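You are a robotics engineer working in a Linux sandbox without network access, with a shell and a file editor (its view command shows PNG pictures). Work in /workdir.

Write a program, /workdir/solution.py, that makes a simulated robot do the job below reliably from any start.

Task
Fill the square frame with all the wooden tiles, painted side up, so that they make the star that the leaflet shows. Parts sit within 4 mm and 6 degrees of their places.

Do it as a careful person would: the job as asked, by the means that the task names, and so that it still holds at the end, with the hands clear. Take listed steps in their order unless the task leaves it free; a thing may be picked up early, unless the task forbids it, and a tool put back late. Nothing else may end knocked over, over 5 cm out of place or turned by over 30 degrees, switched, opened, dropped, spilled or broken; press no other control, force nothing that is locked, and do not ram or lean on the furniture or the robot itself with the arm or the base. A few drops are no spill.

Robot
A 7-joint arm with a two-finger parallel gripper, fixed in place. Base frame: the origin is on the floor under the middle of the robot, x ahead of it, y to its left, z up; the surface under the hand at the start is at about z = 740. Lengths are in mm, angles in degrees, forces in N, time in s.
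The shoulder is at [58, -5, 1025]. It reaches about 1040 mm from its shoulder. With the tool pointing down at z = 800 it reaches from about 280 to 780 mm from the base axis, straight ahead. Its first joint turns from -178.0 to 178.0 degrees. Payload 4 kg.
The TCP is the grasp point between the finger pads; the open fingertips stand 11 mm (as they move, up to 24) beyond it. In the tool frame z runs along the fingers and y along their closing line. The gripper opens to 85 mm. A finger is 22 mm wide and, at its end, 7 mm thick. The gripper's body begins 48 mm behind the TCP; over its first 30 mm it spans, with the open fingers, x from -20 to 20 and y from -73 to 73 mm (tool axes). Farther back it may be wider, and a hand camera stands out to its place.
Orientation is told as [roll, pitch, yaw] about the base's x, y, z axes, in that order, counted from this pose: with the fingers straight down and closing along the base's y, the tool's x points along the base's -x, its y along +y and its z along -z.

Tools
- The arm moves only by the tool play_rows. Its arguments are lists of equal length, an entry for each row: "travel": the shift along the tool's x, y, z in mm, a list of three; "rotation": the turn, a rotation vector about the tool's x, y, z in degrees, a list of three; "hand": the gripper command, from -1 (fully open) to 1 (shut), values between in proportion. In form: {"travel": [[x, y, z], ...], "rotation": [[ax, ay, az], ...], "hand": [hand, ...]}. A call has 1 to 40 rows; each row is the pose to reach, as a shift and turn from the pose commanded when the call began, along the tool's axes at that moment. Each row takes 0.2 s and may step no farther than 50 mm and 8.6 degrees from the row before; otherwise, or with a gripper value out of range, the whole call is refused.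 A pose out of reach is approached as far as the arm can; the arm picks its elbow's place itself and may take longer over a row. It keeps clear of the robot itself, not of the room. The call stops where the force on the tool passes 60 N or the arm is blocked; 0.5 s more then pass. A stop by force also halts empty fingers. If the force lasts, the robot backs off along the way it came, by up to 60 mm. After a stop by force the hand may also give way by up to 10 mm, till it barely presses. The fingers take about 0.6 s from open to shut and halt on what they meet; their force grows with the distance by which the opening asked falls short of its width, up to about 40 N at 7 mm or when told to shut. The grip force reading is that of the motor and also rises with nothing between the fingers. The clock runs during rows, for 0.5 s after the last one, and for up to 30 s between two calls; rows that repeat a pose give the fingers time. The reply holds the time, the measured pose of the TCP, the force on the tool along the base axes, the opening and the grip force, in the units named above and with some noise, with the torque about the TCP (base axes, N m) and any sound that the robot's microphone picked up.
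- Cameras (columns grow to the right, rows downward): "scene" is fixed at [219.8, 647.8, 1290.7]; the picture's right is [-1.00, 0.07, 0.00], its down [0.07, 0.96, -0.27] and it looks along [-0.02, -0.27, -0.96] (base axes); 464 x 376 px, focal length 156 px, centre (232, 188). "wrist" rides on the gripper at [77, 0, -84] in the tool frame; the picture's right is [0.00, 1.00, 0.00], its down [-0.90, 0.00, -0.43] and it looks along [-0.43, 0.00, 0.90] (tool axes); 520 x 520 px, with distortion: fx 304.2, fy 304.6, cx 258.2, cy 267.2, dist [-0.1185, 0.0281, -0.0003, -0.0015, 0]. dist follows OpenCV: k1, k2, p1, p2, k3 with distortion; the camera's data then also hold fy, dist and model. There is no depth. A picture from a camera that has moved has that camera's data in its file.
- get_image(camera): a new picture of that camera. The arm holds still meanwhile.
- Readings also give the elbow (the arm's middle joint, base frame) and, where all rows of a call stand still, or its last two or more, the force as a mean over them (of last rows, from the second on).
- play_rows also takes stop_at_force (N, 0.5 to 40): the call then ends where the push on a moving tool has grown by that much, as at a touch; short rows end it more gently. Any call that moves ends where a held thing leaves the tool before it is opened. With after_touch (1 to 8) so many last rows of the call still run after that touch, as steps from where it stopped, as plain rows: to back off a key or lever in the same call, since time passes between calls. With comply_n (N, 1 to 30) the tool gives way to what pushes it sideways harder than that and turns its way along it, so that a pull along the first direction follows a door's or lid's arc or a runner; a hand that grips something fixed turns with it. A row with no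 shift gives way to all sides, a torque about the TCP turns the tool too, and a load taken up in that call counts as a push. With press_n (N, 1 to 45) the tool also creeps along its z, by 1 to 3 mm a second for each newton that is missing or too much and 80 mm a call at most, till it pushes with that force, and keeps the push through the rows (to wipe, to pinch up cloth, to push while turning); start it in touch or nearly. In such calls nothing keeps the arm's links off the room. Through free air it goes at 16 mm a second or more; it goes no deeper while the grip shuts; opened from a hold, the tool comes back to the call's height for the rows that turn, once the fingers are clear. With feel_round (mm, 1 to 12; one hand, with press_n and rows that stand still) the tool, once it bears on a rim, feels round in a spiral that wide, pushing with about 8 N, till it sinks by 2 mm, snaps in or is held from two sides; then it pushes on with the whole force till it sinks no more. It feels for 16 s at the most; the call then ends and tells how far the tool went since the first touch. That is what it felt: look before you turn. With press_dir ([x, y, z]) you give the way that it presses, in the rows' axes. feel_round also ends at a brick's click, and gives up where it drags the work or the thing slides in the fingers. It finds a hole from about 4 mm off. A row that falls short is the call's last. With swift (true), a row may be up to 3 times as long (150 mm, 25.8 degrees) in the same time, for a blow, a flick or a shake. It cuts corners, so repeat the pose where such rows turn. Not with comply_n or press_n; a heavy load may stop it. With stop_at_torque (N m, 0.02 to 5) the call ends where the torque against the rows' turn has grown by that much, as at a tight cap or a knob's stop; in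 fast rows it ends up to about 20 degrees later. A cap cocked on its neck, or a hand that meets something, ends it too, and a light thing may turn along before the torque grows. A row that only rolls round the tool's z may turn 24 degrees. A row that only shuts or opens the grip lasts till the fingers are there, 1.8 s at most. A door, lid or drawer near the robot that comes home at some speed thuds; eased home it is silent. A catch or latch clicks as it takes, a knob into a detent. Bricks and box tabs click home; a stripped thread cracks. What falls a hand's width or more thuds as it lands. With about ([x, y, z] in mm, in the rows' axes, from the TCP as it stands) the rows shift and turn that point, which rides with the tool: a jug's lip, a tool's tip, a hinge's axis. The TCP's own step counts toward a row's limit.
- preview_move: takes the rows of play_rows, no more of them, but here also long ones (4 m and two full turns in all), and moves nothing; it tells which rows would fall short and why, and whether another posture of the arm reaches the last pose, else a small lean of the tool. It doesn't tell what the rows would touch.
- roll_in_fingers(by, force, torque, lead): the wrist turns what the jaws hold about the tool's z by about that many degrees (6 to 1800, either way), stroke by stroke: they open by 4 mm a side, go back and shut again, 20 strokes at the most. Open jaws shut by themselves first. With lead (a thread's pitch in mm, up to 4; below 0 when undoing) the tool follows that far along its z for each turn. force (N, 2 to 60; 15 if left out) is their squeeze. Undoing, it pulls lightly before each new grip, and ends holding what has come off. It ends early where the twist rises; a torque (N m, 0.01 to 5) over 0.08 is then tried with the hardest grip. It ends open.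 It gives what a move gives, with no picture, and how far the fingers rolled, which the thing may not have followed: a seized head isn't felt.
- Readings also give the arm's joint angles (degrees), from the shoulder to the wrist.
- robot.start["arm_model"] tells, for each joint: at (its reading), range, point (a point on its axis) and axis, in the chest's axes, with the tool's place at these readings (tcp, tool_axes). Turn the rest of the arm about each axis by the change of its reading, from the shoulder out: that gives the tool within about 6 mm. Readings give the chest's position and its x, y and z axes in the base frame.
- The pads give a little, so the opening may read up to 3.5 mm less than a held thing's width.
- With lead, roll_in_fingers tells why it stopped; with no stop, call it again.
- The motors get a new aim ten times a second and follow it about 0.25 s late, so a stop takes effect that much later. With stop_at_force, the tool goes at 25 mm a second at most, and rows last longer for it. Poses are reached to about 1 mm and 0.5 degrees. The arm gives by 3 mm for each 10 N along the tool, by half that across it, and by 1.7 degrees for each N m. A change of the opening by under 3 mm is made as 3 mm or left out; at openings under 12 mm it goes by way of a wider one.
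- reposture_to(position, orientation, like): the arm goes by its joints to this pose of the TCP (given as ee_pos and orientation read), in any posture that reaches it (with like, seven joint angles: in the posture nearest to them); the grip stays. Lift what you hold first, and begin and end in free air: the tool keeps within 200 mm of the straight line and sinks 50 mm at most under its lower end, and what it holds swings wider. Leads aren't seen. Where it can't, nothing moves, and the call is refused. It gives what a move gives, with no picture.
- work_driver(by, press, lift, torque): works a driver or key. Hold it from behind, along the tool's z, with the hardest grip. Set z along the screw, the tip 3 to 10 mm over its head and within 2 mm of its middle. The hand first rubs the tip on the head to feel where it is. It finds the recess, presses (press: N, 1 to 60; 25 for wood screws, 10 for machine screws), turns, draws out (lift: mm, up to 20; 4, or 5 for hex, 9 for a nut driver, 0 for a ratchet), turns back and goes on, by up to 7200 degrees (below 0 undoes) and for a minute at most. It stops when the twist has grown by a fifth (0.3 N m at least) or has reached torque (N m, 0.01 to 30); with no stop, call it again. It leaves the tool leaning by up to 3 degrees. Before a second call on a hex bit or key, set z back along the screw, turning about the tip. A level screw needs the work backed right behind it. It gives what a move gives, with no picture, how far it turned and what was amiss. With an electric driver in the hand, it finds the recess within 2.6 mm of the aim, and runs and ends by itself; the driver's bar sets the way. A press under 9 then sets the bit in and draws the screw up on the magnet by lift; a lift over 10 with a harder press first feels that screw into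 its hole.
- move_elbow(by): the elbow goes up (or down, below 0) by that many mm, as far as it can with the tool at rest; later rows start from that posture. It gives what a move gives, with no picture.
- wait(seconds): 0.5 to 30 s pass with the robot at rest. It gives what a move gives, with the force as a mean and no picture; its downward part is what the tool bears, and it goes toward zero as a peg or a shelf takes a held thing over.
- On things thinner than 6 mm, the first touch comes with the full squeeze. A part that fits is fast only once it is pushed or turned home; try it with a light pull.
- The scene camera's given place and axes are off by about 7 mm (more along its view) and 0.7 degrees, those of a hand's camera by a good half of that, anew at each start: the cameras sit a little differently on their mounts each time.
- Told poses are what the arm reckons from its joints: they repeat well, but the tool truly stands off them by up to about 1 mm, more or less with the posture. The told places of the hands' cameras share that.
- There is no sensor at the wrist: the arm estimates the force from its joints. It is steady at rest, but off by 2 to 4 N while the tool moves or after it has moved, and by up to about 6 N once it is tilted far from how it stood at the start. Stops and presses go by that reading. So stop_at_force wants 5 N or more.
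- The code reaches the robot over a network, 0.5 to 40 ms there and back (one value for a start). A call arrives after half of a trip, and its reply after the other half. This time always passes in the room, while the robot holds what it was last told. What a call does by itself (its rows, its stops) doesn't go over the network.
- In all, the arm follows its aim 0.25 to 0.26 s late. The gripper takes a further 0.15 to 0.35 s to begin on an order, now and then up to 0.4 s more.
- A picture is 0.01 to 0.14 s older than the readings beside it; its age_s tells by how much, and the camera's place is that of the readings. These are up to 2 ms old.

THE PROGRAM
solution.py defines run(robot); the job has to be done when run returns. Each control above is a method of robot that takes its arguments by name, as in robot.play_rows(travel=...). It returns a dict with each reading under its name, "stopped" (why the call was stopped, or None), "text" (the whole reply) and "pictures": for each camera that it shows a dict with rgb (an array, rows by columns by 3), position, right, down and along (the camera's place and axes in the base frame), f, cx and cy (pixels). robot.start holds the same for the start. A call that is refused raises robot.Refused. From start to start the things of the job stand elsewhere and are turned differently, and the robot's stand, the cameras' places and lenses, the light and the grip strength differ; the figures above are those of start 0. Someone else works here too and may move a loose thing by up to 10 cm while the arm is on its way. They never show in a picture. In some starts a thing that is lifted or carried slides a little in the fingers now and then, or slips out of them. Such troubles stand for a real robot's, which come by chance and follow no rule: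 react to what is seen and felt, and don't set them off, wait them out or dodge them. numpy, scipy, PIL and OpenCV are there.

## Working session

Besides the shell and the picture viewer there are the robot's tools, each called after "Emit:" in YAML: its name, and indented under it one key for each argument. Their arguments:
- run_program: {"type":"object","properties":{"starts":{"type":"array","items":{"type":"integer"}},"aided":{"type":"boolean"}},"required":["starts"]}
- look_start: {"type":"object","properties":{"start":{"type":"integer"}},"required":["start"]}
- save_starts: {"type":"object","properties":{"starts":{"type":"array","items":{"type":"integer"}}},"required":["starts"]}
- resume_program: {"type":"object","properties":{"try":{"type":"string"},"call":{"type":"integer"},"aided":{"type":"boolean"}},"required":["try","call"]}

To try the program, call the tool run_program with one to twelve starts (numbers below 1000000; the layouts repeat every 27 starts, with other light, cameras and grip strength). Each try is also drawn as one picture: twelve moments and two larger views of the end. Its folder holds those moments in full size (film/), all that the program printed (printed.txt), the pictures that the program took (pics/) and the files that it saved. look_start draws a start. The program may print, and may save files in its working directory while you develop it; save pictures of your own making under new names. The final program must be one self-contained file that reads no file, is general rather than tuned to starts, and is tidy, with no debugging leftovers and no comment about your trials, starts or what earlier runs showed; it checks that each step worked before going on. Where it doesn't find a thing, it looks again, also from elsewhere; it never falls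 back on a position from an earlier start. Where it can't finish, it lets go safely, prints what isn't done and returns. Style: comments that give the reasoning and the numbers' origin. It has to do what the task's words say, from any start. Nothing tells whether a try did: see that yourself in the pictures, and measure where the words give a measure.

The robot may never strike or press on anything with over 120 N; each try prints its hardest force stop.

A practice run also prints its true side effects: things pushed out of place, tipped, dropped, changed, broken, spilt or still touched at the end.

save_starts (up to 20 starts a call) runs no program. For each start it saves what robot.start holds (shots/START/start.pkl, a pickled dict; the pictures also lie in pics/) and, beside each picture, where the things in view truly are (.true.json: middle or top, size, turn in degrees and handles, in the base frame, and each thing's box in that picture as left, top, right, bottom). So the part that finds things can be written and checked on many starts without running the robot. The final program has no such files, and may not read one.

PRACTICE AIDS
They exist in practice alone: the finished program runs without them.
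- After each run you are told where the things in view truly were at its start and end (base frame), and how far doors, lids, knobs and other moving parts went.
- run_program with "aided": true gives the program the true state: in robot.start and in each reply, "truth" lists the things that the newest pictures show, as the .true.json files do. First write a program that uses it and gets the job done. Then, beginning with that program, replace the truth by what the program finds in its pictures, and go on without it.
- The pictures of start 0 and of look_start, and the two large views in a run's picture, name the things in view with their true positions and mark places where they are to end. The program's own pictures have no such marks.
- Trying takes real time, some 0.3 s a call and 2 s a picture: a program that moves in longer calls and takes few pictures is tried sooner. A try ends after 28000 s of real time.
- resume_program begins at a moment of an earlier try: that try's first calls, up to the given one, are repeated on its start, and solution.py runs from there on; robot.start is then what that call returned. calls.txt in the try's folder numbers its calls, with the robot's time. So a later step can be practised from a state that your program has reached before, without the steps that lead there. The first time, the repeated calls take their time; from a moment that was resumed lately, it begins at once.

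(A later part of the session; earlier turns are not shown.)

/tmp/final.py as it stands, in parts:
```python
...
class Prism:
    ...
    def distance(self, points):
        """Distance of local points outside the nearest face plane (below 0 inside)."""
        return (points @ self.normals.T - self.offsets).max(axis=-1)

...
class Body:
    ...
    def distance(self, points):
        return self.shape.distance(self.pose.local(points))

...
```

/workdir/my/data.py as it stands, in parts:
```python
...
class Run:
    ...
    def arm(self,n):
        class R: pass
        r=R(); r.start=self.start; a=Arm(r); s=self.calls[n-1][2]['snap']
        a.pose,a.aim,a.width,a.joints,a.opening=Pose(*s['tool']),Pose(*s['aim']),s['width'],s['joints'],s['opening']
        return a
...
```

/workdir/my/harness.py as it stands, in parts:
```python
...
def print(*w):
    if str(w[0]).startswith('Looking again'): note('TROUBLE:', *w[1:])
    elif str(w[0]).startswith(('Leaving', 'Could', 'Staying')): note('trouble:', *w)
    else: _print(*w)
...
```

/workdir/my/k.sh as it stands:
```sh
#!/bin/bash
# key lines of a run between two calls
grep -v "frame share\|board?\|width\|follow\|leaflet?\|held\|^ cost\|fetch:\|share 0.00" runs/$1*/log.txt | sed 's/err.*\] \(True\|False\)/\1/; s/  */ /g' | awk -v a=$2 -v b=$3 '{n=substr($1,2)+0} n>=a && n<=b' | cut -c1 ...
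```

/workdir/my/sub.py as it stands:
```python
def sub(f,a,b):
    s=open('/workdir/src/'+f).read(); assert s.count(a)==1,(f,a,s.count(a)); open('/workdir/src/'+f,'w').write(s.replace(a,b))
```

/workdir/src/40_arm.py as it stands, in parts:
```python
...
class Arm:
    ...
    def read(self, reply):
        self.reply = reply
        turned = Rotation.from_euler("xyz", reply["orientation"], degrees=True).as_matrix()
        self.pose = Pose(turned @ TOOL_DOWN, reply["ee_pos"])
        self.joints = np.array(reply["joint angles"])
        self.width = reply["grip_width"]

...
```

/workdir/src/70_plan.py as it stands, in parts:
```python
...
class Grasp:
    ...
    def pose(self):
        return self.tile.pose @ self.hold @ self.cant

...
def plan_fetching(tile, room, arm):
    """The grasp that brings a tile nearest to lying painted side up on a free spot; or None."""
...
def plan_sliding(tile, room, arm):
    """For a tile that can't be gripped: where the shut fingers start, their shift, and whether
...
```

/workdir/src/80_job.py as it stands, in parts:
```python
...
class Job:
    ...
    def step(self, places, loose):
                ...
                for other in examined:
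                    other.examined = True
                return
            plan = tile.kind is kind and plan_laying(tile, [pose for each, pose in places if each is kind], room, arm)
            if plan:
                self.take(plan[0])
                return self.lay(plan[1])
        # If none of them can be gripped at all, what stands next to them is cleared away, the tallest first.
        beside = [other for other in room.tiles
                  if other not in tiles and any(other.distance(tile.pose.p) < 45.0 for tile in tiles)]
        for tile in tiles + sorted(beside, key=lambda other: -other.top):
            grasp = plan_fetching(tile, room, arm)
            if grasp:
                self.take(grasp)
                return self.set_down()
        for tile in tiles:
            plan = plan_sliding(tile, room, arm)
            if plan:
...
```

```bash
cd /workdir && cat src/50_view.py src/60_find.py
```

```text
# ---------------------------------------------------------------- pictures

FULL = np.log(255.0 + 4.0)   # a full channel, as View.logs


class Camera:
    """What is learnt about a camera during the job. It is shared by that
    camera's pictures, so that older ones gain from a later calibration."""

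    def __init__(self):
        self.fix = Pose()          # from the told place of the camera to the true one
        self.table = np.zeros(3)   # how the table looks to it, as View.logs


class View:
    """A picture with the camera's place and, for the wrist camera, the hand's state."""

    def __init__(self, picture, known, tool=None, width=0.0):
        self.rgb = picture["rgb"]
        self.size = np.array(self.rgb.shape[1::-1])
        self.focal = np.array([picture["f"], picture.get("fy", picture["f"])])
        self.centre = np.array([picture["cx"], picture["cy"]])
        self.dist = np.array(picture.get("dist", np.zeros(5)), float)
        axes = np.array([picture["right"], picture["down"], picture["along"]]).T
        self.told = Pose(orthonormal(axes), picture["position"])
        self.known, self.tool = known, tool
        self.held = []        # the tile in the hand, if any
        self.colours = None   # see colour_maps
        parts = hand_parts(width)[:PARTS_IN_VIEW] if tool else []
        self.fingers = [Body(part.shape, tool @ part.pose) for part in parts]
        # Wood grain and shadows are mostly lightness, so lightness counts half.
        self.lab = cv2.cvtColor(self.rgb.astype(np.float32) / 255, cv2.COLOR_RGB2Lab) * np.float32([0.5, 1, 1])
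        # In logarithms, shade is the same shift in all channels and a colour cast a fixed one.
        self.logs = np.log(cv2.GaussianBlur(self.rgb.astype(np.float32), (0, 0), 0.8) + 4.0)

    @property
    def camera(self):
        return self.told @ self.known.fix

    def project(self, points):
        """Pixels of points; those behind or far beside the camera land off the picture."""
        local = self.camera.local(points)
        xy = local[..., :2] / np.maximum(local[..., 2:], 1e-3)
        x, y = xy[..., 0], xy[..., 1]
        k1, k2, p1, p2, k3 = self.dist
        r2 = np.minimum(x * x + y * y, 2.5)
        gain = 1 + r2 * (k1 + r2 * (k2 + r2 * k3))
        skew = np.stack([2 * p1 * x * y + p2 * (r2 + 2 * x * x), p1 * (r2 + 2 * y * y) + 2 * p2 * x * y], -1)
        return np.clip((xy * gain[..., None] + skew * (r2 < 2.5)[..., None]) * self.focal + self.centre, -2e4, 2e4)

    def on_level(self, pixels, z):
        """Where the sight lines through the pixels meet the height z."""
        matrix = np.array([[self.focal[0], 0, self.centre[0]], [0, self.focal[1], self.centre[1]], [0, 0, 1]])
        xy = cv2.undistortPointsIter(np.array(pixels, float).reshape(-1, 1, 2), matrix, self.dist, None, None,
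                                     (cv2.TERM_CRITERIA_COUNT, 12, 0))[:, 0]
        rays, eye = unit(np.c_[xy, np.ones(len(xy))]) @ self.camera.R.T, self.camera.p
        return eye + rays * ((z - eye[2]) / np.minimum(rays[:, 2:], -0.05))

    def inside(self, pixels, border=2.0):
        return ((pixels >= border) & (pixels <= self.size - 1 - border)).all(axis=-1)

    @staticmethod
    def sample(image, pixels):
        grid = np.float32(pixels).reshape(len(pixels), -1, 2)
        values = cv2.remap(image, grid, None, cv2.INTER_LINEAR, borderMode=cv2.BORDER_REPLICATE)
        return values.reshape(pixels.shape[:-1] + image.shape[2:])

    def hidden(self, points, bodies=()):
        """Which points are off the picture, or behind the fingers or the bodies."""
        out, eye = ~self.inside(self.project(points)), self.camera.p
        for body in bodies:
            out |= body.blocks(eye, points, 0.3)
        for finger in self.fingers:
            out |= finger.blocks(eye, points, 1.0)
        return out

    def cover(self, bodies, grow=0):
        """Mask of the pixels that the bodies take up, widened by grow pixels."""
        mask = np.zeros(self.rgb.shape[:2], np.uint8)
        for body in bodies:
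            points = body.pose(body.shape.wires)
            points = points[self.camera.local(points)[:, 2] > 5.0]
            if len(points) > 2:
                cv2.fillConvexPoly(mask, cv2.convexHull(np.int32(self.project(points) * 4 + 0.5)), 1, cv2.LINE_8, 2)
        return cv2.dilate(mask, np.ones((2 * grow + 1,) * 2, np.uint8)) > 0

    def tones(self):
        """Redness, blueness and lightness of each pixel, counted from the table's."""
        red, green, blue = np.moveaxis(self.logs - np.float32(self.known.table), -1, 0)
        return red - green, blue - green, green


class Edges:
    """Sample points on edges, each with the way along its edge and into its face."""

    def __init__(self, segments, view, others=()):
        rows = [np.zeros((0, 9))]
        for start, end, inward in segments:
            length = np.linalg.norm(end - start)
            count = int(np.clip(length / 2.5, 4, 45))
            # Corners are left out: there the search would meet the next edge.
            points = start + unit(end - start) * np.linspace(2.5, length - 2.5, count)[:, None]
            rows.append(np.c_[points, np.tile(np.r_[unit(end - start), inward], (count, 1))])
        rows = np.vstack(rows)
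        self.view = view
        self.points, self.ways, self.inward = np.split(rows[~view.hidden(rows[:, :3], others)], 3, axis=1)

    def measure(self, reach):
        """Search reach pixels to both sides of each sample for the step away from
        its face's colour. Gives the step's offset (pixels, outward), a weight from
        its contrast, and how the sample's own offset changes as it moves in the room."""
        view, points = self.view, self.points
        if not len(points):
            return np.zeros(0), np.zeros(0), np.zeros((0, 3))
        pixels, *beside = view.project(points + np.vstack([np.zeros(3), 0.1 * np.eye(3)])[:, None])
        slopes = np.stack(beside - pixels, -1) / 0.1
        way = unit(np.einsum("nij,nj->ni", slopes, self.ways))
        out = way[:, ::-1] * [1, -1]
        out *= -np.sign(np.einsum("ni,nij,nj->n", out, slopes, self.inward))[:, None]
        steps = np.arange(-reach - 2.0, reach + 2.01, 0.5)
        line = pixels[:, None] + steps[:, None] * out[:, None]
        profile = np.mean([view.sample(view.lab, line + k * way[:, None]) for k in (-2, -1, 0, 1, 2)], axis=0)
        change = profile[:, 2:] - profile[:, :-2]
        rise = np.linalg.norm(change, axis=2)
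        if reach <= 4:
            # Near the answer the face's own colour is known: a step back toward it is another edge.
            away = profile[:, 2:] - profile[:, :3].mean(axis=1, keepdims=True)
            rise = np.where(np.einsum("nsc,nsc->ns", change, away) > 0, rise, 0.0)
        steps = steps[1:-1]
        peak = (rise[:, 1:-1] >= rise[:, :-2]) & (rise[:, 1:-1] > rise[:, 2:])
        merit = np.sqrt(rise[:, 1:-1]) * peak * np.exp(-(steps[1:-1] / (reach + 1.0)) ** 2)
        best, n = merit.argmax(axis=1) + 1, np.arange(len(points))
        before, top, after = (rise[n, best + k] for k in (-1, 0, 1))
        offset = steps[best] + 0.25 * (before - after) / np.minimum(before - 2 * top + after, -1e-6)
        weight = np.clip((top - 1.0) / 4.0, 0.0, 1.0) * (merit.max(axis=1) > 0)
        weight *= view.inside(line[:, 0]) & view.inside(line[:, -1])
        return np.where(weight > 0, offset, 0.0), weight, np.einsum("ni,nij->nj", out, slopes)


def twist_rows(points, slopes, centre):
    """How the offsets change as a body shifts (mm) and turns about centre (degrees)."""
    return np.c_[slopes, np.radians(np.cross(points - centre, slopes))]


def robust_solve(rows, offsets, weights, reach, give, pull):
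    """Least squares that lets go of outliers. give is how far each unknown may be
    expected to stray from pull; edges are good to 0.7 pixels. Also tells which
    share of the samples then lies on an edge, to a pixel or (from close by) 0.7 mm."""
    step, scale = np.zeros(rows.shape[1]), max(reach / 4.0, 0.5)
    stiff = 1.0 / np.asarray(give, float) ** 2
    for widen in (3.0, 2.0, 1.0, 1.0):
        w = weights / (1 + ((offsets - rows @ step) / (scale * widen)) ** 2) ** 2 / 0.7 ** 2
        step = np.linalg.solve(rows.T @ (rows * w[:, None]) + np.diag(stiff), rows.T @ (w * offsets) + stiff * pull)
    on_edge = np.abs(offsets - rows @ step) < np.maximum(1.0, 0.7 * np.linalg.norm(rows[:, :3], axis=1))
    return step, np.sum(on_edge & (weights > 0.1)) / (len(rows) + 5.0)


# How far a fit may move a thing: mm along and degrees about x, y and z.
FLAT = np.array([10.0, 10.0, 1e-3, 1e-3, 1e-3, 10.0])
FREE = np.array([10.0, 10.0, 10.0, 10.0, 10.0, 10.0])


def fit(things, views, give, others=(), reaches=(6, 4, 3, 2, 2), axes=np.eye(3)):
    """Move the things, as one, onto their edges in the views. give counts along the
    given axes. Returns the share of their visible edges that the pictures bear out."""
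    basis, total = np.kron(np.eye(2), axes), np.zeros(6)
    for reach in reaches:
        centre, samples = things[0].pose.p, []
        for view in views:
            for thing in things:
                edges = Edges(thing.segments(view), view, [body for body in others if body is not thing])
                offsets, weights, slopes = edges.measure(reach)
                samples.append(np.c_[twist_rows(edges.points, slopes, centre) @ basis, offsets, weights])
        samples = np.vstack(samples)
        step, share = robust_solve(samples[:, :6], samples[:, 6], samples[:, 7], reach, give, -total)
        total += step
        motion = Pose(p=centre).nudged(basis @ step) @ Pose(p=-centre)
        for thing in things:
            thing.pose = motion @ thing.pose
    return share


def calibrate(frame, views):
    """Find the wrist camera's true place on the hand, and the frame's place, from
    views of the frame from all round. Each view may be off a little by itself, as
    the arm's reckoning depends on its posture. Returns the share of edges borne out."""
    known, count = views[0].known, len(views)
    # The unknowns: the camera's shift and turn (told to be off by some 4 mm and half a degree),
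    # the frame's x, y and yaw, and each view's own error, held tight as its many samples err alike.
    give = np.r_[[4.0] * 3, [1.0] * 3, 20.0, 20.0, 10.0, np.tile([0.08] * 3 + [0.008] * 3, count)]
    total = np.zeros(len(give))
    for reach in (8, 8, 4, 3, 2, 2):
        samples = []
        for i, view in enumerate(views):
            edges = Edges(frame.segments(view), view)
            offsets, weights, slopes = edges.measure(reach)
            camera = -twist_rows(edges.points, slopes, view.camera.p)
            samples.append(np.c_[camera @ np.kron(np.eye(2), view.told.R),
                                 twist_rows(edges.points, slopes, frame.pose.p)[:, [0, 1, 5]],
                                 np.kron(np.eye(count)[i], camera), offsets, weights])
        samples = np.vstack(samples)
        step, share = robust_solve(samples[:, :-2], samples[:, -2], samples[:, -1], reach, give, -total)
        total += step
        known.fix = known.fix.nudged(step[:6])
        frame.pose = frame.pose.nudged(np.r_[step[6:8], 0, 0, 0, step[8]])
        for view, own in zip(views, step[9:].reshape(-1, 6)):
            view.told = view.told.nudged(own)
    return share


# ------------------------------------------------- finding the larger things

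class Plan:
    """A square map of one level of the room, drawn from pictures."""

    def __init__(self, centre, half, cell, z):
        self.cell = cell
        steps = np.arange(-half, half + 1.0, cell)
        x, y = np.meshgrid(centre[0] + steps, centre[1] + steps)
        self.points = np.stack([x, y, np.full_like(x, z)], -1)

    def draw(self, views, images):
        """The mean of the views' images on the map, and where any view sees it."""
        total, count = 0.0, 0.0
        for view, image in zip(views, images):
            pixels = view.project(self.points)
            seen = view.inside(pixels) & (view.sample(np.float32(view.cover(view.fingers, 3)), pixels) == 0)
            total, count = total + view.sample(np.float32(image), pixels) * seen, count + seen
        return np.float32(total / np.maximum(count, 1)), np.float32(count > 0)

    def means(self, drawn, yaw, x_span, y_span):
        """At each cell, the mean over a rectangle laid out from that cell at this yaw.
        Parts that no view has seen draw the mean toward 0."""
        corners = block(x_span, y_span, (0, 1)).corners[:4] @ spin(yaw).T / self.cell
        half = int(np.abs(corners).max()) + 2
        kernel = np.zeros((2 * half + 1,) * 2, np.uint8)
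        cv2.fillConvexPoly(kernel, np.int32((corners[:, :2] + half) * 16), 255, cv2.LINE_AA, 4)
        kernel = np.float32(kernel / kernel.sum())
        values, seen = (cv2.filter2D(image, -1, kernel, borderType=cv2.BORDER_CONSTANT) for image in drawn)
        return values / np.maximum(seen, 0.5)

    def peaks(self, score, yaws, count, apart):
        """The best (score, pose) of score(yaw), at least apart mm from each other."""
        scores = np.array([score(yaw) for yaw in yaws])
        best, found = scores.max(axis=0), []
        for _ in range(count):
            cell = np.unravel_index(best.argmax(), best.shape)
            found.append((best[cell], Pose(spin(yaws[scores[:, cell[0], cell[1]].argmax()]), self.points[cell])))
            best[np.linalg.norm(self.points - self.points[cell], axis=2) < apart] = -np.inf
        return found


def find_frame(view, centre, reach=400.0):
    """Where the frame seems to stand in one picture, within reach of a point; or None. Its rim is
    lighter than what lies to either side of it, and warmer than the table, whatever the light."""
    plan = Plan(centre, reach + 150.0, 4.0, TABLE + FLOOR + RIM)
    within = np.linalg.norm((plan.points - centre)[..., :2], axis=2) < reach
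    light = plan.draw([view], [view.logs[..., 1]])
    warm = plan.draw([view], [view.logs[..., 0] - view.logs[..., 2]])
    strips = ((68, 77), (87, 97), (107, 114))   # inside, on and outside the rim

    def score(yaw):
        sides = []
        for side in yaw + np.arange(4) * 90.0:
            inner, rim, outer = (plan.means(light, side, span, (-75, 75)) for span in strips)
            warmer = np.subtract(*(plan.means(warm, side, span, (-75, 75)) for span in strips[1:]))
            # Capped, so that one strong contrast can't make up for the others.
            sides.append(np.clip([rim - inner, rim - outer], -0.1, 0.15).sum(axis=0) + np.clip(warmer, -0.1, 0.2))
        return (np.mean(sides, axis=0) + np.min(sides, axis=0)) * cv2.erode(light[1], np.ones((35, 35))) * within

    for merit, pose in plan.peaks(score, np.arange(0.0, 90.0, 4.0), 3, 60.0):
        frame = Frame(pose.raised(-RIM))
        # An uncalibrated camera may show the frame some 10 mm too high or low.
        share = fit([frame], [view], [10.0, 10.0, 6.0, 0.7, 0.7, 10.0])
        note("frame?", round(merit, 2), round(share, 2), frame.pose.p.round())
        if merit > 0.3 and share > 0.55:
            return Pose(spin(frame.pose.yaw), frame.pose.p)
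    return None


def measure_frame(centre, views):
    """The frame near a point, from views from all round, which calibrate their camera; or None.
    A camera that sits off its told place shows the frame off by as much. That gives a first
    answer, near enough for the edge fit not to mistake one edge of the rim for the other."""
    known, floor = views[0].known, UP * (TABLE + FLOOR)
    known.fix = Pose()
    seen = [(view, pose) for view in views if (pose := find_frame(view, centre, 60.0))]
    if len(seen) < 3:
        return None
    rows = np.vstack([np.c_[np.eye(3)[:, :2], -view.told.R] for view, _ in seen])
    answer = np.linalg.lstsq(rows, np.concatenate([pose.p - floor for _, pose in seen]), rcond=None)[0]
    frame, known.fix = Frame(Pose(seen[0][1].R, floor + np.r_[answer[:2], 0.0])), Pose(p=answer[2:])
    note("first", answer.round(1))
    return frame if calibrate(frame, views) > 0.7 else None


def learn_table(frame, views):
    """Take the table's colour from just outside the frame: the bluer half of what
    shows there is table, the rest may be boards, tiles or leaflet."""
    ring = frame.pose([along(a) * (OUTER + 14.0) + along(a + 90.0) * s - UP * FLOOR
                       for a in range(0, 360, 90) for s in range(-100, 101, 5)])
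    logs = np.vstack([view.sample(view.logs, view.project(ring))[~view.hidden(ring, frame.bodies)] for view in views])
    warmth = logs[:, 0] - logs[:, 2]
    views[0].known.table = np.median(logs[np.abs(warmth - np.percentile(warmth, 30)) < 0.04], axis=0)


def table_pixels(view, slack=0.09):
    """Pixels of the table's hue, in light or shade. White paint is about 0.1 warmer."""
    red, blue, light = view.tones()
    return (np.abs(red - blue) < slack) & (np.abs(red) < 0.08) & (light > -0.8)


def find_boards(frame, table_top, views):
    """The boards: rectangles that are nowhere the table's colour, with table round them."""
    plan = Plan(frame.pose.p, 640.0, 5.0, TABLE + BOARD.height)
    table = plan.draw(views, [table_pixels(view) for view in views])
    wood = plan.draw(views, [np.subtract(*view.tones()[:2]) > 0.4 for view in views])
    x, y = BOARD.outline.max(axis=0)

    def score(yaw):
        rims = [plan.means(table, yaw + a, (p + 5, p + 20), (-q, q)) for a, p, q in
                ((0, x, y), (90, y, x), (180, x, y), (270, y, x))]
        wooden, bare = (plan.means(drawn, yaw, (-x, x), (-y, y)) for drawn in (wood, table))
        return wooden + np.mean(rims, axis=0) / 2 - 2 * bare

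    boards = []
    for merit, pose in plan.peaks(score, np.arange(0.0, 180.0, 3.0), 3, 210.0):
        board = Body(BOARD, pose.raised(-BOARD.height / 2))
        if np.linalg.norm(board.pose.p - frame.pose.p) < 190.0:
            continue
        share = fit([board], views, FLAT, reaches=(8, 4, 2, 2))
        note("board?", round(merit, 2), round(share, 2), board.pose.p.round(1), round(board.pose.yaw, 1))
        if merit > 0.8 and share > 0.5 and table_top.distance(board.pose.p - UP * 30.0) < 0:
            boards.append(board)
    return boards[:2]


def find_leaflet(frame, views):
    """The leaflet, by its foot: a long strip of white paper, with table before it
    and coloured print behind it. Or None."""
    plan = Plan(frame.pose.p, 560.0, 5.0, TABLE)
    tones = [view.tones() for view in views]
    papers = [(np.abs(red) < 0.1) & (np.abs(red - blue - 0.17) < 0.13) & (light > 0.1) | (view.rgb.min(axis=2) > 248)
              for view, (red, blue, light) in zip(views, tones)]
    paper = plan.draw(views, papers)
    table = plan.draw(views, [table_pixels(view) & ~white for view, white in zip(views, papers)])
    ink = plan.draw(views, [(red < -0.12) | (red > 0.55) for red, _, _ in tones])
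    half = (-LEAFLET.height / 2, LEAFLET.height / 2)

    def score(yaw):
        return (plan.means(paper, yaw, (1, 20), half) + plan.means(table, yaw, (-12, -2), half)
                - plan.means(table, yaw, (1, 80), half) + np.minimum(10.0 * plan.means(ink, yaw, (20, 120), half), 0.5))

    # It faces the robot, give or take.
    merit, foot = plan.peaks(score, heading(frame.pose.p) + np.arange(-70.0, 71.0, 1.5), 1, 0.0)[0]
    note("leaflet?", round(merit, 2), foot.p.round(), round(foot.yaw, 1))
    if merit < 1.3:
        return None
    return Body(LEAFLET, foot @ Pose(turn([90.0, 0, 0]), [-LEAFLET.outline[0, 0], 0, 0]))


def find_table(frame, views):
    """The part of the table top that has been seen, as a slab."""
    plan = Plan(frame.pose.p, 800.0, 8.0, TABLE)
    table = plan.draw(views, [table_pixels(view, 0.06) for view in views])[0]   # strict, as the walls are grey too
    table = cv2.morphologyEx(np.uint8(table > 0.5), cv2.MORPH_OPEN, np.ones((3, 3)))
    labels = cv2.connectedComponents(table)[1]
    near = labels[(np.linalg.norm(plan.points - frame.pose.p, axis=2) < 300.0) & (table > 0)]
    sizes = np.bincount(near)
    points = plan.points[np.isin(labels, np.flatnonzero(sizes > 0.1 * sizes.max()))]
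    return Body(Prism(hull(points), 40.0), Pose(p=UP * (TABLE - 20.0)))
```

```bash
cd /workdir && cat src/65_tiles.py; cat my/data.py; cat my/harness.py; cat build.sh
```

```text
# --------------------------------------------------------- finding the tiles

def colour_maps(view, room, sought=()):
    """For each kind's paint and for bare wood, how much each pixel looks like it,
    from -1 to 1; 0 where it can't be told. The limits lie midway between the tones
    of the paints and those of the boards (redness 0.26, blueness -0.37) and table.
    A kind that is sought is allowed for in less likely places, too."""
    red, blue, light = view.tones()
    warm = red - blue
    # In strong light the red channel is full first; such a pixel is redder than it reads.
    burnt = view.logs[..., 0] > FULL - 0.02
    maps = {SQUARE: (-red - 0.14) / 0.07, RED: (red - 0.58) / 0.12,
            YELLOW: np.minimum(-blue - red - 0.3 - 0.1 * burnt, red - 0.05 + 0.1 * burnt) / 0.08}
    # White paint is pale against wood, though its sides take on some of the wood's glow.
    pale = np.maximum((blue + 0.17) / 0.04, np.minimum((blue + 0.24) / 0.06, 0.0))
    pale = np.minimum.reduce([pale, (red + 0.08) / 0.04, (0.35 - red) / 0.05, (light + 0.9) / 0.2])
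    # Against the table it is only a little warmer or lighter than the table close by,
    # or, where that is nearly white itself, full in all channels.
    on_wood = view.cover(room.bases)
    plain = np.float32(table_pixels(view) & ~on_wood & (light < 0.35))
    around = [cv2.blur(tone * plain, (121, 121)) / (cv2.blur(plain, (121, 121)) + 0.02) for tone in (warm, light)]
    unlike = np.maximum.reduce([(cv2.GaussianBlur(warm, (0, 0), 1.0) - around[0] - 0.045) / 0.025,
                                (light - around[1] - 0.25) / 0.08, (view.logs.min(axis=2) - FULL + 0.022) / 0.015])
    maps[TRIANGLE] = np.where(cv2.erode(np.uint8(on_wood), np.ones((7, 7))), pale, np.minimum(pale, unlike))
    # A tile's bare wood (warmth 0.37) is paler than the frame's floor (0.51) and the boards (0.64).
    # In their glow it can be as warm as they are, so there warmth doesn't speak against it.
    bare = np.minimum.reduce([(-blue - 0.13) / 0.04, (red + 0.02) / 0.04, -maps[RED], -maps[YELLOW]])
    maps["bare"] = np.minimum(bare, np.where(on_wood, np.maximum((0.47 - warm) / 0.08, 0.0) * ~burnt, 1.0))
    # The rim is as pale as a tile, and so are wall and floor beyond the table.
    rim = view.cover(room.frame.bodies[1:], 2)
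    if TRIANGLE in sought and rim.any():
        rim &= warm > np.median(warm[rim]) / 2   # white paint (0.11) is less than half as warm as the rim (0.38)
    grid = np.stack(np.meshgrid(*(np.linspace(0, n - 1, 65) for n in view.size)), -1)
    beyond = room.table.distance(view.on_level(grid, TABLE - 1.0)).reshape(65, 65)
    doubt = (cv2.resize(beyond, tuple(view.size)) > 0) & ~on_wood | rim
    for key in (TRIANGLE, "bare"):
        # Opening removes the thin fringe where wood blurs into the table.
        image = np.where(doubt, np.minimum(maps[key], 0), maps[key])
        maps[key] = cv2.morphologyEx(image, cv2.MORPH_OPEN, np.ones((5, 5)))
    # Another paint may be a tile in front, so it counts less against a kind than the background does.
    painted = np.maximum.reduce([maps[kind] for kind in KINDS]) > 0.5
    maps = {key: np.where(painted & (key in KINDS), np.maximum(image, -0.4), image) for key, image in maps.items()}
    unknown = view.cover(view.fingers + ([room.leaflet] if room.leaflet else []), 4)
    unknown[[0, -1]] = unknown[:, [0, -1]] = True
    return {key: np.float32(np.clip(image, -1.0, 1.0) * ~unknown) for key, image in maps.items()}


def area_sum(row_sums, pixels, edges, count=12):
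    """For many convex figures at once, the sum of an image over each. row_sums are
    its running sums along the rows; pixels holds each figure's corners."""
    a, b = (pixels[:, edges[:, k], None] for k in (0, 1))
    top, bottom = a[..., 1].min(axis=1), a[..., 1].max(axis=1)
    y = top + (bottom - top) * (np.arange(count, dtype=np.float32) + 0.5) / count
    part = (y[:, None] - a[..., 1]) / (b[..., 1] - a[..., 1] + 1e-4)
    x, crossed = a[..., 0] + part * (b[..., 0] - a[..., 0]), np.abs(part - 0.5) <= 0.501
    left, right = (View.sample(row_sums, np.stack([k * np.where(crossed, k * x, -3e4).max(axis=1) - 0.5, y], -1))
                   for k in (-1, 1))
    return ((right - left) * (bottom - top)).mean(axis=1)


class Match:
    """How well poses of a tile near a point fit the colours in some views."""

    def __init__(self, kind, point, views):
        self.kind, self.looks = kind, []
        for view in views:
            colours = view.colours
            scale = (view.camera.local(point)[2] / view.focal[0]) ** 2 / len(views)
            self.looks.append((view, np.cumsum(colours[kind] * np.float32(scale), axis=1),
                               np.cumsum((colours["bare"] - colours[kind]) * np.float32(scale), axis=1)))
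        edges = np.array(kind.shape.edges)
        self.outline = np.vstack([edges[(edges[:, 2] < 2)], edges[(edges[:, 2] > edges[:, 3]) & (edges[:, 3] > 1)]])
        self.underside = edges[edges[:, 2] == 1]

    def __call__(self, R, p):
        """The area (square mm) of right colour under each pose, less that of wrong colour."""
        corners = np.einsum("nij,cj->nci", R, self.kind.shape.corners) + p[:, None]
        score = -30.0 * np.maximum(TABLE - 1.0 - corners[..., 2].min(axis=1), 0.0)
        for view, paint, bare in self.looks:
            pixels = np.float32(view.project(corners))
            shows = np.einsum("ni,ni->n", R[..., 2], p - view.camera.p) > self.kind.height / 2
            score += area_sum(paint, pixels, self.outline) + shows * area_sum(bare, pixels, self.underside)
        return score

    def climb(self, R, p, spread, rounds=14, axes=np.eye(3)):
        """Improve many poses by ever smaller random steps, dropping the worst on the
        way. spread counts as give does in fit. Returns the survivors, best first."""
        dice, score = np.random.default_rng(len(p)), self(R, p)
        for k in range(rounds):
            keep = np.argsort(-score)[:int(100 * 0.08 ** (k / (rounds - 1)))]
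            R, p, score, n = R[keep], p[keep], score[keep], len(keep)
            tries = 480 // n
            steps = dice.normal(size=(tries * n, 2, 3)) * np.reshape(spread, (2, 3)) * 0.15 ** (k / rounds)
            steps = steps * dice.uniform(0.2, 1.0, (tries * n, 1, 1)) @ axes.T
            new_R = Rotation.from_rotvec(steps[:, 1], degrees=True).as_matrix() @ np.tile(R, (tries, 1, 1))
            new_p = steps[:, 0] + np.tile(p, (tries, 1))
            new = self(new_R, new_p)
            best = new.reshape(tries, n).argmax(axis=0) * n + np.arange(n)
            better = new[best] > score
            R[better], p[better], score[better] = new_R[best[better]], new_p[best[better]], new[best[better]]
        return [Pose(R[i], p[i]) for i in np.argsort(-score)]


def seeing(views, point, room, most=5):
    """The nearest views that show the point well."""
    probes = point + np.array([[0, 0, 0], [18, 0, 0], [-18, 0, 0], [0, 18, 0], [0, -18, 0]])
    good = [view for view in views if not view.hidden(probes, [room.leaflet] if room.leaflet else []).any()]
    return sorted(good, key=lambda view: np.linalg.norm(view.camera.p - point))[:most]


def colouring(tile, views, others):
    """How well the faces of a tile that the views show have their colours, from -1 to 1."""
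    shape, total, weight = tile.shape, 0.0, 1e-6
    for view in views:
        sight = unit(tile.pose.local(view.camera.p))
        for k, face in enumerate(shape.faces):
            middle = shape.corners[face].mean(axis=0)
            points = tile.pose([middle + part * (c - middle) for c in shape.corners[face] for part in (0.3, 0.7)])
            share = max(sight @ shape.normals[k] - 0.15, 0.0) * (1.0 if k < 2 else 0.5) * ~view.hidden(points, others)
            values = view.sample(view.colours["bare" if k == 1 else tile.kind], view.project(points))
            total, weight = total + share @ values, weight + share @ np.where(values, 1.0, 0.1)
    return total / weight


def settle(tile, views, room):
    """Fit a tile to its edges. If it then lies about flat on something, it lies exactly
    so. Returns the share of its edges that the views bear out, 0 if its colours are wrong."""
    others = [body for body in room.near(tile.pose.p, 80.0) if body is not tile]
    start = tile.pose
    share = fit([tile], views, FREE, others)
    # Turned over it would have the same edges; only the colours tell which side is painted.
    over = Pose(turn([180.0, 0.0, 0.0]))
    if colouring(Tile(tile.kind, tile.pose @ over), views, others) > colouring(tile, views, others) + 0.02:
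        start, tile.pose = start @ over, tile.pose @ over
        share = fit([tile], views, FREE, others, (3, 2, 2))
    # The free fit is always a little better, the more so where neighbours hide many edges.
    for pose, enough in ((start, 0.72), (tile.pose, 0.85)):
        up = pose.R[:, 2]
        z = min(room.levels(pose.p, 20.0) + tile.kind.height / 2, key=lambda z: abs(z - pose.p[2]))
        if abs(up[2]) > np.cos(np.radians(7.0)) and abs(pose.p[2] - z) < 3.5:
            flat = Tile(tile.kind, Pose(shortest_turn(up, UP * np.sign(up[2])) @ pose.R, pose.p).at_height(z))
            flat_share = fit([flat], views, FLAT + [0, 0, 0.3, 0, 0, 0], others, (4, 3, 2, 2))
            if flat_share > enough * share and abs(flat.pose.p[2] - z) < 2.0:
                tile.pose, share = flat.pose.at_height(z), flat_share
                break
    return share * (colouring(tile, views, others) > 0.25)


def locate(kind, seed, views, room):
    """The tile of this kind near the seed, in whatever way it lies, or None; and the merit of
    that fit. The colours lead to within some 20 degrees of its pose, and the edges decide."""
    dice, match, found = np.random.default_rng(0), Match(kind, seed, views), []

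    def weigh(pose):
        tile = Tile(kind, pose)
        share = settle(tile, views, room)
        found.append((share, match(tile.pose.R[None], tile.pose.p[None])[0], tile))
        return max(found, key=lambda entry: entry[0] * entry[1])

    # Most tiles lie flat, so that is always tried by itself, either side up.
    for flip in (0.0, 180.0):
        R = Rotation.from_euler("xz", [(flip, yaw) for yaw in dice.uniform(0, 360, 400)], degrees=True).as_matrix()
        p = seed + dice.normal(size=(400, 3)) * 7.0
        p[:, 2] = dice.choice(room.levels(seed, 30.0), 400) + kind.height / 2
        weigh(match.climb(R, p, [5.0, 5.0, 0.0, 0.0, 0.0, 12.0], 8)[0])
    R, p = Rotation.from_quat(dice.normal(size=(2000, 4))).as_matrix(), seed + dice.normal(size=(2000, 3)) * 7.0
    tried = []
    for pose in match.climb(R, p, [6.0, 6.0, 5.0, 16.0, 16.0, 16.0]):
        if all(angle_between(pose.R[:, 2], up) > 10.0 for up in tried):
            tried.append(pose.R[:, 2])
            share, area, tile = weigh(pose)
    if share < 0.8 or abs(tile.pose.R[2, 2]) < 0.999:
        start = tile.pose
        for angle in range(0, 360, 60):
            share, area, tile = weigh(start @ Pose(turn(along(angle) * 14.0)))
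    note("tile?", kind.name, seed.round(), len(views), "share %.2f area %.0f" % (share, area), tile.pose.p.round(1), round(tile.tilt))
    apart = all(body.gaps(tile.shape, tile.pose.R[None], tile.pose.p[None])[0] > -4.0 for body in room.near(seed, 80.0))
    # Where little of its colour can be told, its edges have to be all the clearer.
    plain = share > 0.5 and area > 250.0 or share > 0.8 and area > 100.0
    return (tile, share * area) if apart and plain else (None, 0.0)


def identify(kind, seed, views, room):
    """The tile at a patch of this kind's colour, or None. Bare wood goes with the triangles' white,
    but any tile that lies on its back shows little else, so there the missing kinds are tried, too."""
    tile, merit = locate(kind, seed, views, room)
    if kind is TRIANGLE and not (tile and tile.flat):
        for other in KINDS:
            if other is not kind and room.missing(other) > 0:
                rival, rival_merit = locate(other, seed, views, room)
                # A diamond's underside has 1500 square mm; a chance patch of wood fits under a quarter of that.
                if rival_merit > max(merit, 400.0):
                    tile, merit = rival, rival_merit
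    return tile


def strike_out(view, tiles, sought=()):
    """Pixels that known tiles explain say nothing about others, unless they
    plainly have the paint of another kind that is sought: it may lie on top."""
    explained = view.cover(tiles, 3)
    for key, image in view.colours.items():
        on_top = key in sought and (image > 0.8) & ~view.cover([tile for tile in tiles if tile.kind is key], 3)
        image[explained & np.logical_not(on_top)] = 0.0


def blobs(view, kind, room):
    """(area, place) of each patch of this kind's colour on the table that could be a tile.
    A tile has a sharp outline, whereas glare fades out softly."""
    mask = (view.colours[kind] > 0.2) | ((view.colours["bare"] > 0.55) & (kind is TRIANGLE))
    mask = cv2.morphologyEx(np.uint8(mask), cv2.MORPH_OPEN, np.ones((5, 5)))
    count, labels, stats, middles = cv2.connectedComponentsWithStats(mask)
    outline = mask > cv2.erode(mask, np.ones((3, 3)))
    steps = cv2.morphologyEx(view.logs, cv2.MORPH_GRADIENT, np.ones((7, 7)))[outline].max(axis=1)
    for k in range(1, count):
        # A tile's middle is about this high on a board; higher where it hides a known tile.
        point = view.on_level([middles[k]], TABLE + 22.0)
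        tops = [tile.top + 6.0 for tile in room.tiles if tile.blocks(view.camera.p, point)[0]]
        point = view.on_level([middles[k]], max(tops))[0] if tops else point[0]
        area = stats[k, cv2.CC_STAT_AREA] * (view.camera.local(point)[2] / view.focal[0]) ** 2
        # From a fifth of a triangle to a heap of tiles.
        if (200.0 < area < 15000.0 and room.table.distance(point - UP * 40.0) < 10.0
                and np.median(steps[labels[outline] == k]) > 0.06):
            yield area, point


def update_tiles(views, room, close_by=()):
    """Bring the room's tiles up to date with the views: follow those that are known, drop
    those that are gone, add the new. Returns the places of colours still unexplained.
    Tiles that aren't close by were measured better before, so they are only checked."""
    sought = [kind for kind in KINDS if room.missing(kind) > 0]
    for view in views:
        view.colours = colour_maps(view, room, sought)
    for tile in list(room.tiles):
        near = seeing(views, tile.pose.p, room)
        others = [body for body in room.near(tile.pose.p, 80.0) if body is not tile]
        if len(near) > 1 and (tile in close_by or colouring(tile, near, others) < 0.4):
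            tile.examined, before = False, tile.pose
            share = settle(tile, near, room)
            # It takes less to believe that a tile has stayed than that it has moved.
            gone = share < (0.45 if np.abs(before.step_to(tile.pose)).max() < 2.0 else 0.6)
            # One too many that shows little paint may have been taken for the wrong kind.
            if gone or (tile.tilt > 100.0 and room.missing(tile.kind) < 0):
                room.tiles.remove(tile)
    for view in views:
        strike_out(view, room.tiles, sought)
    unexplained = []
    for kind in (RED, YELLOW, SQUARE, TRIANGLE):   # the tall ones hide the others
        tried = []
        for _, seed in sorted((blob for view in views for blob in blobs(view, kind, room)), key=lambda blob: -blob[0]):
            near = seeing(views, seed, room)
            if any(np.linalg.norm(seed - p) < 20.0 for p in tried) or room.explains(kind, seed):
                continue
            tried.append(seed)
            tile = identify(kind, seed, near, room) if len(near) > 1 else None
            if tile:
                room.tiles.append(tile)
                for view in views:
                    strike_out(view, [tile])
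            else:
                unexplained.append((kind, seed))
    return [(kind, seed) for kind, seed in unexplained if not room.explains(kind, seed)]


def strays(view, room, point, reach):
    """Does the view show tile colours near the point that no known tile explains?"""
    view.colours = colour_maps(view, room)
    strike_out(view, room.tiles + view.held)
    return any(area > 300.0 and np.linalg.norm((place - point)[:2]) < reach
               for kind in KINDS for area, place in blobs(view, kind, room))


def follow_tile(tile, view, room, least_share=0.55):
    """Fit a known tile to one view, which tells little about its height and tilt.
    False, and the tile is left as it was, if it isn't made out there."""
    others, before = [body for body in room.near(tile.pose.p, 80.0) if body is not tile] + view.held, tile.pose
    share = fit([tile], [view], FLAT if tile.flat else [3.0, 3.0, 0.15, 0.3, 0.3, 2.0], others)
    colour = colouring(tile, [view], others)
    note("  follow", tile.kind.name[:5], "%.2f %.2f" % (share, colour), before.step_to(tile.pose).round(2))
    if share < least_share or colour < -0.2:
        tile.pose = before
    return tile.pose is not before


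def follow_frame(views, room):
    """Fit the frame, with the tiles in it, to the views. It seems to stand a little
    differently in each posture of the arm. False if it isn't where it was."""
    things = [room.frame] + room.framed
    before = [thing.pose for thing in things]
    for thing, pose in zip(things, before):
        thing.pose = pose.raised(TABLE + FLOOR - before[0].p[2])
    bodies = [body for view in views for body in view.held] + room.tiles
    joint = fit(things, views, FLAT + [0, 0, 0.1, 0, 0, 0], bodies)
    share = fit([Frame(room.frame.pose)], views, FLAT / 100, bodies, (2,))
    note("frame share %.2f %.2f" % (joint, share), before[0].step_to(room.frame.pose).round(2))
    share = max(share, joint)
    if share < 0.55:
        for thing, pose in zip(things, before):
            thing.pose = pose
    return share >= 0.55


def follow_held(tile, view, room):
    """Fit the held tile. The pads keep it centred and square to them, so it can only
    have slid along them or swung about their line. False if it isn't made out."""
    axes, start, others = view.tool.R, tile.pose, []
    share = fit([tile], [view], [3.0, 0.5, 0.1, 0.02, 0.02, 0.5], others, axes=axes)
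    slid = Tile(tile.kind, start)
    if share < 0.8:
        view.colours = colour_maps(view, room)
        strike_out(view, room.tiles)
        R, p = np.tile(start.R, (100, 1, 1)), np.tile(start.p, (100, 1))
        slid.pose = Match(tile.kind, start.p, [view]).climb(R, p, [4.0, 0.0, 3.0, 0.0, 8.0, 0.0], 10, axes)[0]
    slid_share = fit([slid], [view], [8.0, 0.3, 8.0, 0.1, 8.0, 0.5], others, axes=axes)
    note("held %.2f %.2f" % (share, slid_share), *[np.r_[(d := start.step_to(t.pose))[:3] @ axes, d[3:] @ axes].round(2) for t in (tile, slid)])
    # With more freedom a fit is always a little better, so only a clear gain shows a slide.
    if slid_share > share + 0.15:
        tile.pose, share = slid.pose, slid_share
    return share > 0.5
import pickle,sys,time,glob,json
exec(''.join(open(f).read() for f in sorted(glob.glob('/workdir/src/*.py'))))
note=print
sys.path.insert(0,'/workdir/my'); from show import grid
np.set_printoptions(precision=2,suppress=True,linewidth=200)
STARTS=(27,31,32,37,42,48,49,50,53)
def load(s):
    L=pickle.load(open(f'/workdir/runs/006_start{s}/log.pkl','rb')); cam=Camera()
    fr=[t for t in L[0]['truth'] if 'frame' in t['name']][0]
    V=[View(l['pic'],cam,Pose(*l['pose']),l['width']) for l in L]
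    frame=Frame(Pose(spin(fr['yaw']),fr['centre'][:2]+[747.5]))
    share=calibrate(frame,V[:5]); learn_table(frame,V[:5])
    T=list({tuple(t['centre']):t for l in L for t in l['truth']}.values())
    return V,frame,T
def draw(v,bodies,sc=1,im=None,col=(0,255,255)):
    if im is None: im=cv2.resize(v.rgb,None,fx=sc,fy=sc,interpolation=cv2.INTER_CUBIC)
    for b in bodies:
        C=b.corners; eye=b.pose.local(v.camera.p); fr=b.shape.normals@eye>b.shape.offsets
        for a,c,f,g in b.shape.edges:
            if not fr[f]: continue
            Q=np.linspace(C[a],C[c],8); Q=Q[v.camera.local(Q)[:,2]>20]
            P=(v.project(Q)+.5)*sc-.5
            cv2.polylines(im,[np.int32(P*16)],False,(255,0,255) if 1 in (f,g) and fr[1] else col,1,cv2.LINE_AA,4)
    return im
def load_room(s):
    import os
    V,frame,T=load(s); f=f'/tmp/room{s}.pkl'; room=Room(frame)
    if os.path.exists(f): a,b,c=pickle.load(open(f,'rb'))
    else:
        t=find_table(frame,V[5:]); l=find_leaflet(frame,V[5:])
        a,b,c=[(x.pose.R,x.pose.p) for x in find_boards(frame,t,V[5:])],(l.pose.R,l.pose.p),t.shape.outline; pickle.dump((a,b,c),open(f,'wb'))
    room.boards=[Body(BOARD,Pose(*x)) for x in a]; room.leaflet=Body(LEAFLET,Pose(*b)); room.table=Body(Prism(c,40.),Pose(p=UP*720))
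    return V,room,T
class Run:
    def __init__(self,name):
        self.dir=sorted(glob.glob(f'/workdir/runs/{name}*'),key=len)[0]
        self.start,self.calls=pickle.load(open(self.dir+'/calls.pkl','rb'))
        self.pics=[i+1 for i,c in enumerate(self.calls) if c[0]=='get_image']
        self.cam=Camera(); self.png={}
        for f in glob.glob(self.dir+'/pics*.pkl'): self.png.update(pickle.load(open(f,'rb')))
    def view(self,n,last=False):
        c=self.calls[n-1][2]; s=c['snap']; name=list(c['pictures'])[0]
        pic=dict(c['pictures'][name]); pic['rgb']=cv2.imdecode(self.png[n],1)
        t=self.calls[self.pics[-1]-1][2]['snap'] if last else s
        self.cam.fix=getattr(self,'fix',None) or Pose(*t['fix']); self.cam.table=t['table']
        v=View(pic,self.cam,Pose(*s['tool']),round(s['width']))
        if 'grasp' in s: v.held=[Tile(KINDS[s['grasp'][0]],v.tool@Pose(*s['grasp'][1]).inverse())]
        return v
    def room(self,n):
        d=self.calls[n-1][2]['snap']['room']; r=Room(Frame(Pose(*d['frame'])))
        r.table=Body(Prism(d['table'],40.),Pose(p=UP*720)); r.bounds=Body(Prism(d['bounds'],4000.),Pose())
        r.boards=[Body(BOARD,Pose(*b)) for b in d['boards']]; r.leaflet=d['leaflet'] and Body(LEAFLET,Pose(*d['leaflet']))
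        r.tiles=[Tile(KINDS[k],Pose(*p)) for k,p in d['tiles']]
        return r
    def arm(self,n):
        class R: pass
        r=R(); r.start=self.start; a=Arm(r); s=self.calls[n-1][2]['snap']
        a.pose,a.aim,a.width,a.joints,a.opening=Pose(*s['tool']),Pose(*s['aim']),s['width'],s['joints'],s['opening']
        return a
    def recal(self):
        n=[n for n in self.pics if 'room' in self.calls[n-1][2].get('snap',{})][0]
        f=self.room(n).frame; V=[self.view(k) for k in self.pics[2:6]]; old=self.view(n).known.fix
        sh=calibrate(f,V); self.fix=self.cam.fix; print('recal',sh,old.step_to(self.fix),f.pose.p)


# ======== development harness
import pickle, time, traceback, copy
_LOG, _CALLS, _STATE, _PICS = [], [], {}, {}
def note(*words):
    with np.printoptions(precision=2, suppress=True, linewidth=200):
        _LOG.append("[%d %.0f] " % (len(_CALLS), _STATE.get('t', 0)) + " ".join(str(w) for w in words))
_print = print
def print(*w):
    if str(w[0]).startswith('Looking again'): note('TROUBLE:', *w[1:])
    elif str(w[0]).startswith(('Leaving', 'Could', 'Staying')): note('trouble:', *w)
    else: _print(*w)
class _Spy:
    def __init__(self, robot):
        self._r, self.start, self.Refused = robot, robot.start, robot.Refused
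    def __getattr__(self, name):
        def call(**kw):
            r = getattr(self._r, name)(**kw)
            c = {k: v for k, v in r.items() if k != 'pictures'}
            c['pictures'] = {k: {a: b for a, b in v.items() if a != 'rgb'} for k, v in (r.get('pictures') or {}).items()}
            if name == 'get_image' and _STATE.get('job'): c['snap'] = _snap(_STATE['job'])
            if name == 'get_image': _PICS[len(_CALLS) + 1] = cv2.imencode('.png', list(r['pictures'].values())[0]['rgb'], [cv2.IMWRITE_PNG_COMPRESSION, 1])[1]
            _CALLS.append((name, kw, c)); _STATE['t'] = r.get('t', _STATE.get('t', 0))
            return r
        return call
def _snap(job):
    P = lambda q: (q.R.copy(), q.p.copy())
    r, g = job.room, job.grasp
    d = dict(fix=P(job.camera.fix), table=job.camera.table.copy(), tool=P(job.arm.pose), aim=P(job.arm.aim), width=job.arm.width, joints=job.arm.joints, opening=job.arm.opening)
    if r:
        d['room'] = dict(frame=P(r.frame.pose), table=r.table.shape.outline, bounds=r.bounds.shape.outline, boards=[P(b.pose) for b in r.boards],
                         leaflet=r.leaflet and P(r.leaflet.pose), tiles=[(KINDS.index(t.kind), P(t.pose)) for t in r.tiles])
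    if g:
        d['grasp'] = (KINDS.index(g.tile.kind), P(g.hold), g.width, g.opening)
    return d
_init = Job.__init__
def _job_init(self, robot):
    _init(self, robot); _STATE['job'] = self
Job.__init__ = _job_init
_run = run
def run(robot):
    t0 = time.process_time()
    try:
        _run(_Spy(robot))
    except Exception:
        note(traceback.format_exc()); print(traceback.format_exc()[-600:])
    n = [l for l in _LOG if 'TROUBLE' in l]
    print('t', _STATE.get('t'), 'cpu %.0f' % (time.process_time() - t0), 'troubles', len(n), '|'.join(l.replace('TROUBLE: ', '') for l in n)[:400])
    open('log.txt', 'w').write('\n'.join(_LOG) + '\n')
    pickle.dump(({k: v for k, v in robot.start.items() if k != 'pictures'}, _CALLS), open('calls.pkl', 'wb'))
    ks = sorted(_PICS)
    for i in range(0, len(ks), 20): pickle.dump({k: _PICS[k] for k in ks[i:i + 20]}, open('pics%02d.pkl' % (i // 20), 'wb'))
#!/bin/bash
cd /workdir
if [ "$1" = final ]; then cat src/*.py | grep -v '^ *note(' > solution.py; else cat src/*.py my/harness.py > solution.py; fi
python3 -m pyflakes solution.py 2>/dev/null; python3 -c "import ast;ast.parse(open('/workdir/solution.py').read())"; wc -l solution.py
```

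```bash
cd /workdir && cat > /tmp/e.py <<'EOF'
exec(open('/workdir/my/sub.py').read())
sub('80_job.py', """        beside = [other for other in room.tiles
                  if other not in tiles and any(other.distance(tile.pose.p) < 45.0 for tile in tiles)]""",
"""        beside = [other for other in loose
                  if other not in tiles and any(other.distance(tile.pose.p) < 45.0 for tile in tiles)]""")
EOF
python3 /tmp/e.py
cat > /tmp/t.py <<'EOF'
exec(open('/workdir/my/data.py').read())
r=Run('034_start520')
print(r.pics[-60:])
n=[p for p in r.pics if p>=325][0]
room=r.room(n); arm=r.arm(n)
for t in room.tiles: print(t.kind.name,t.pose.p.round(),round(t.tilt), t in room.framed)
print(room.frame.pose.p, room.frame.pose.yaw, [b.pose.p for b in room.boards])
t=min(room.tiles,key=lambda t:np.linalg.norm(t.pose.p[:2]-[596,456]))
t0=time.time()
print(plan_fetching(t,room,arm), time.time()-t0)
p=plan_sliding(t,room,arm); print(p and (p[0].p,p[0].R[:,2],p[1],p[2]), time.time()-t0)
EOF
python3 /tmp/t.py; bash my/k.sh 034_start520 290 420 | cut -c1-200 | head -50
```

```text
[1565, 1573, 1575, 1577, 1579, 1586, 1592, 1594, 1600, 1608, 1610, 1612, 1615, 1622, 1628, 1630, 1636, 1644, 1646, 1648, 1650, 1657, 1663, 1666, 1672, 1680, 1682, 1684, 1686, 1693, 1699, 1701, 1707, 1715, 1717, 1719, 1721, 1728, 1734, 1736, 1742, 1750, 1752, 1754, 1756, 1763, 1769, 1772, 1778, 1786, 1788, 1790, 1792, 1799, 1805, 1807, 1813, 1821, 1823, 1825]
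red diamond [578. 151. 770.] 0 False
red diamond [295. 545. 770.] 0 False
red diamond [160. 670. 770.] 0 False
yellow diamond [233. 768. 762.] 23 False
yellow diamond [717. 101. 767.] 0 False
yellow diamond [478. 202. 765.] 22 False
yellow diamond [178. 554. 767.] 0 False
red diamond [574. 268. 770.] 0 False
green square [447. 354. 756.] 0 True
green square [463. 514. 756.] 0 True
green square [375. 441. 756.] 0 True
green square [535. 426. 756.] 0 True
white triangle [509. 478. 756.] 0 True
white triangle [499. 381. 756.] 0 True
white triangle [401. 390. 756.] 0 True
white triangle [597. 456. 748.] 180 False
[454.82 433.82 747.57] 39.436733390382265 [array([227.54, 607.41, 748.  ]), array([633.21, 198.13, 748.  ])]
None 0.2999897003173828
None 0.43935203552246094
[294 644] tile? white triangle [510. 311. 762.] 3 share 0.94 area 804 [508.8 315.8 755.1] 155
[300 655] take white triangle [508.8 315.9 755.3] tilt 155 cost 0.8 [-0.16 -0.39 -0.91] 49.526911934581186
[309 675] set down [656. 271. 797.] fall 45 cost 8.9 [-0.8 0. 0.6]
[311 679] TROUBLE: the tile has slipped out
[324 703] tile? white triangle [594. 448. 762.] 3 share 0.79 area 772 [596.6 456.3 748. ] 180
[330 715] take green square [534.6 425.6 755.6] tilt 0 cost 0.9 [-0. 0. -1.] 63.0
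[338 729] set down [644. 286. 787.] fall 0 cost 0.0 [-0. 0. 1.]
[350 752] take green square [648.2 290.5 764. ] tilt 0 cost 0.0 [-0. 0. -1.] 63.0
[361 775] lay green square least 1.7 lift 0.4 True high 1.0 [-0.4, 0.8, 2.8]
[365 779] take white triangle [509. 477.7 755.6] tilt 0 cost 0.0 [-0. -0. -1.] 49.526911934581186
[373 793] set down [644. 286. 789.] fall 0 cost 0.0 [-0. 0. 1.]
[385 815] take white triangle [647.1 289.8 764. ] tilt 0 cost 0.0 [ 0. 0. -1.] 49.526911934581186
[397 840] lay white triangle least 1.6 lift 0.4 True high 0.1 [1.3, 0.7, -0.4]
[401 845] take white triangle [508.6 477.9 755.6] tilt 0 cost 0.0 [-0. -0. -1.] 49.526911934581186
[409 855] set down [644. 286. 789.] fall 0 cost 0.0 [-0. 0. 1.]
```

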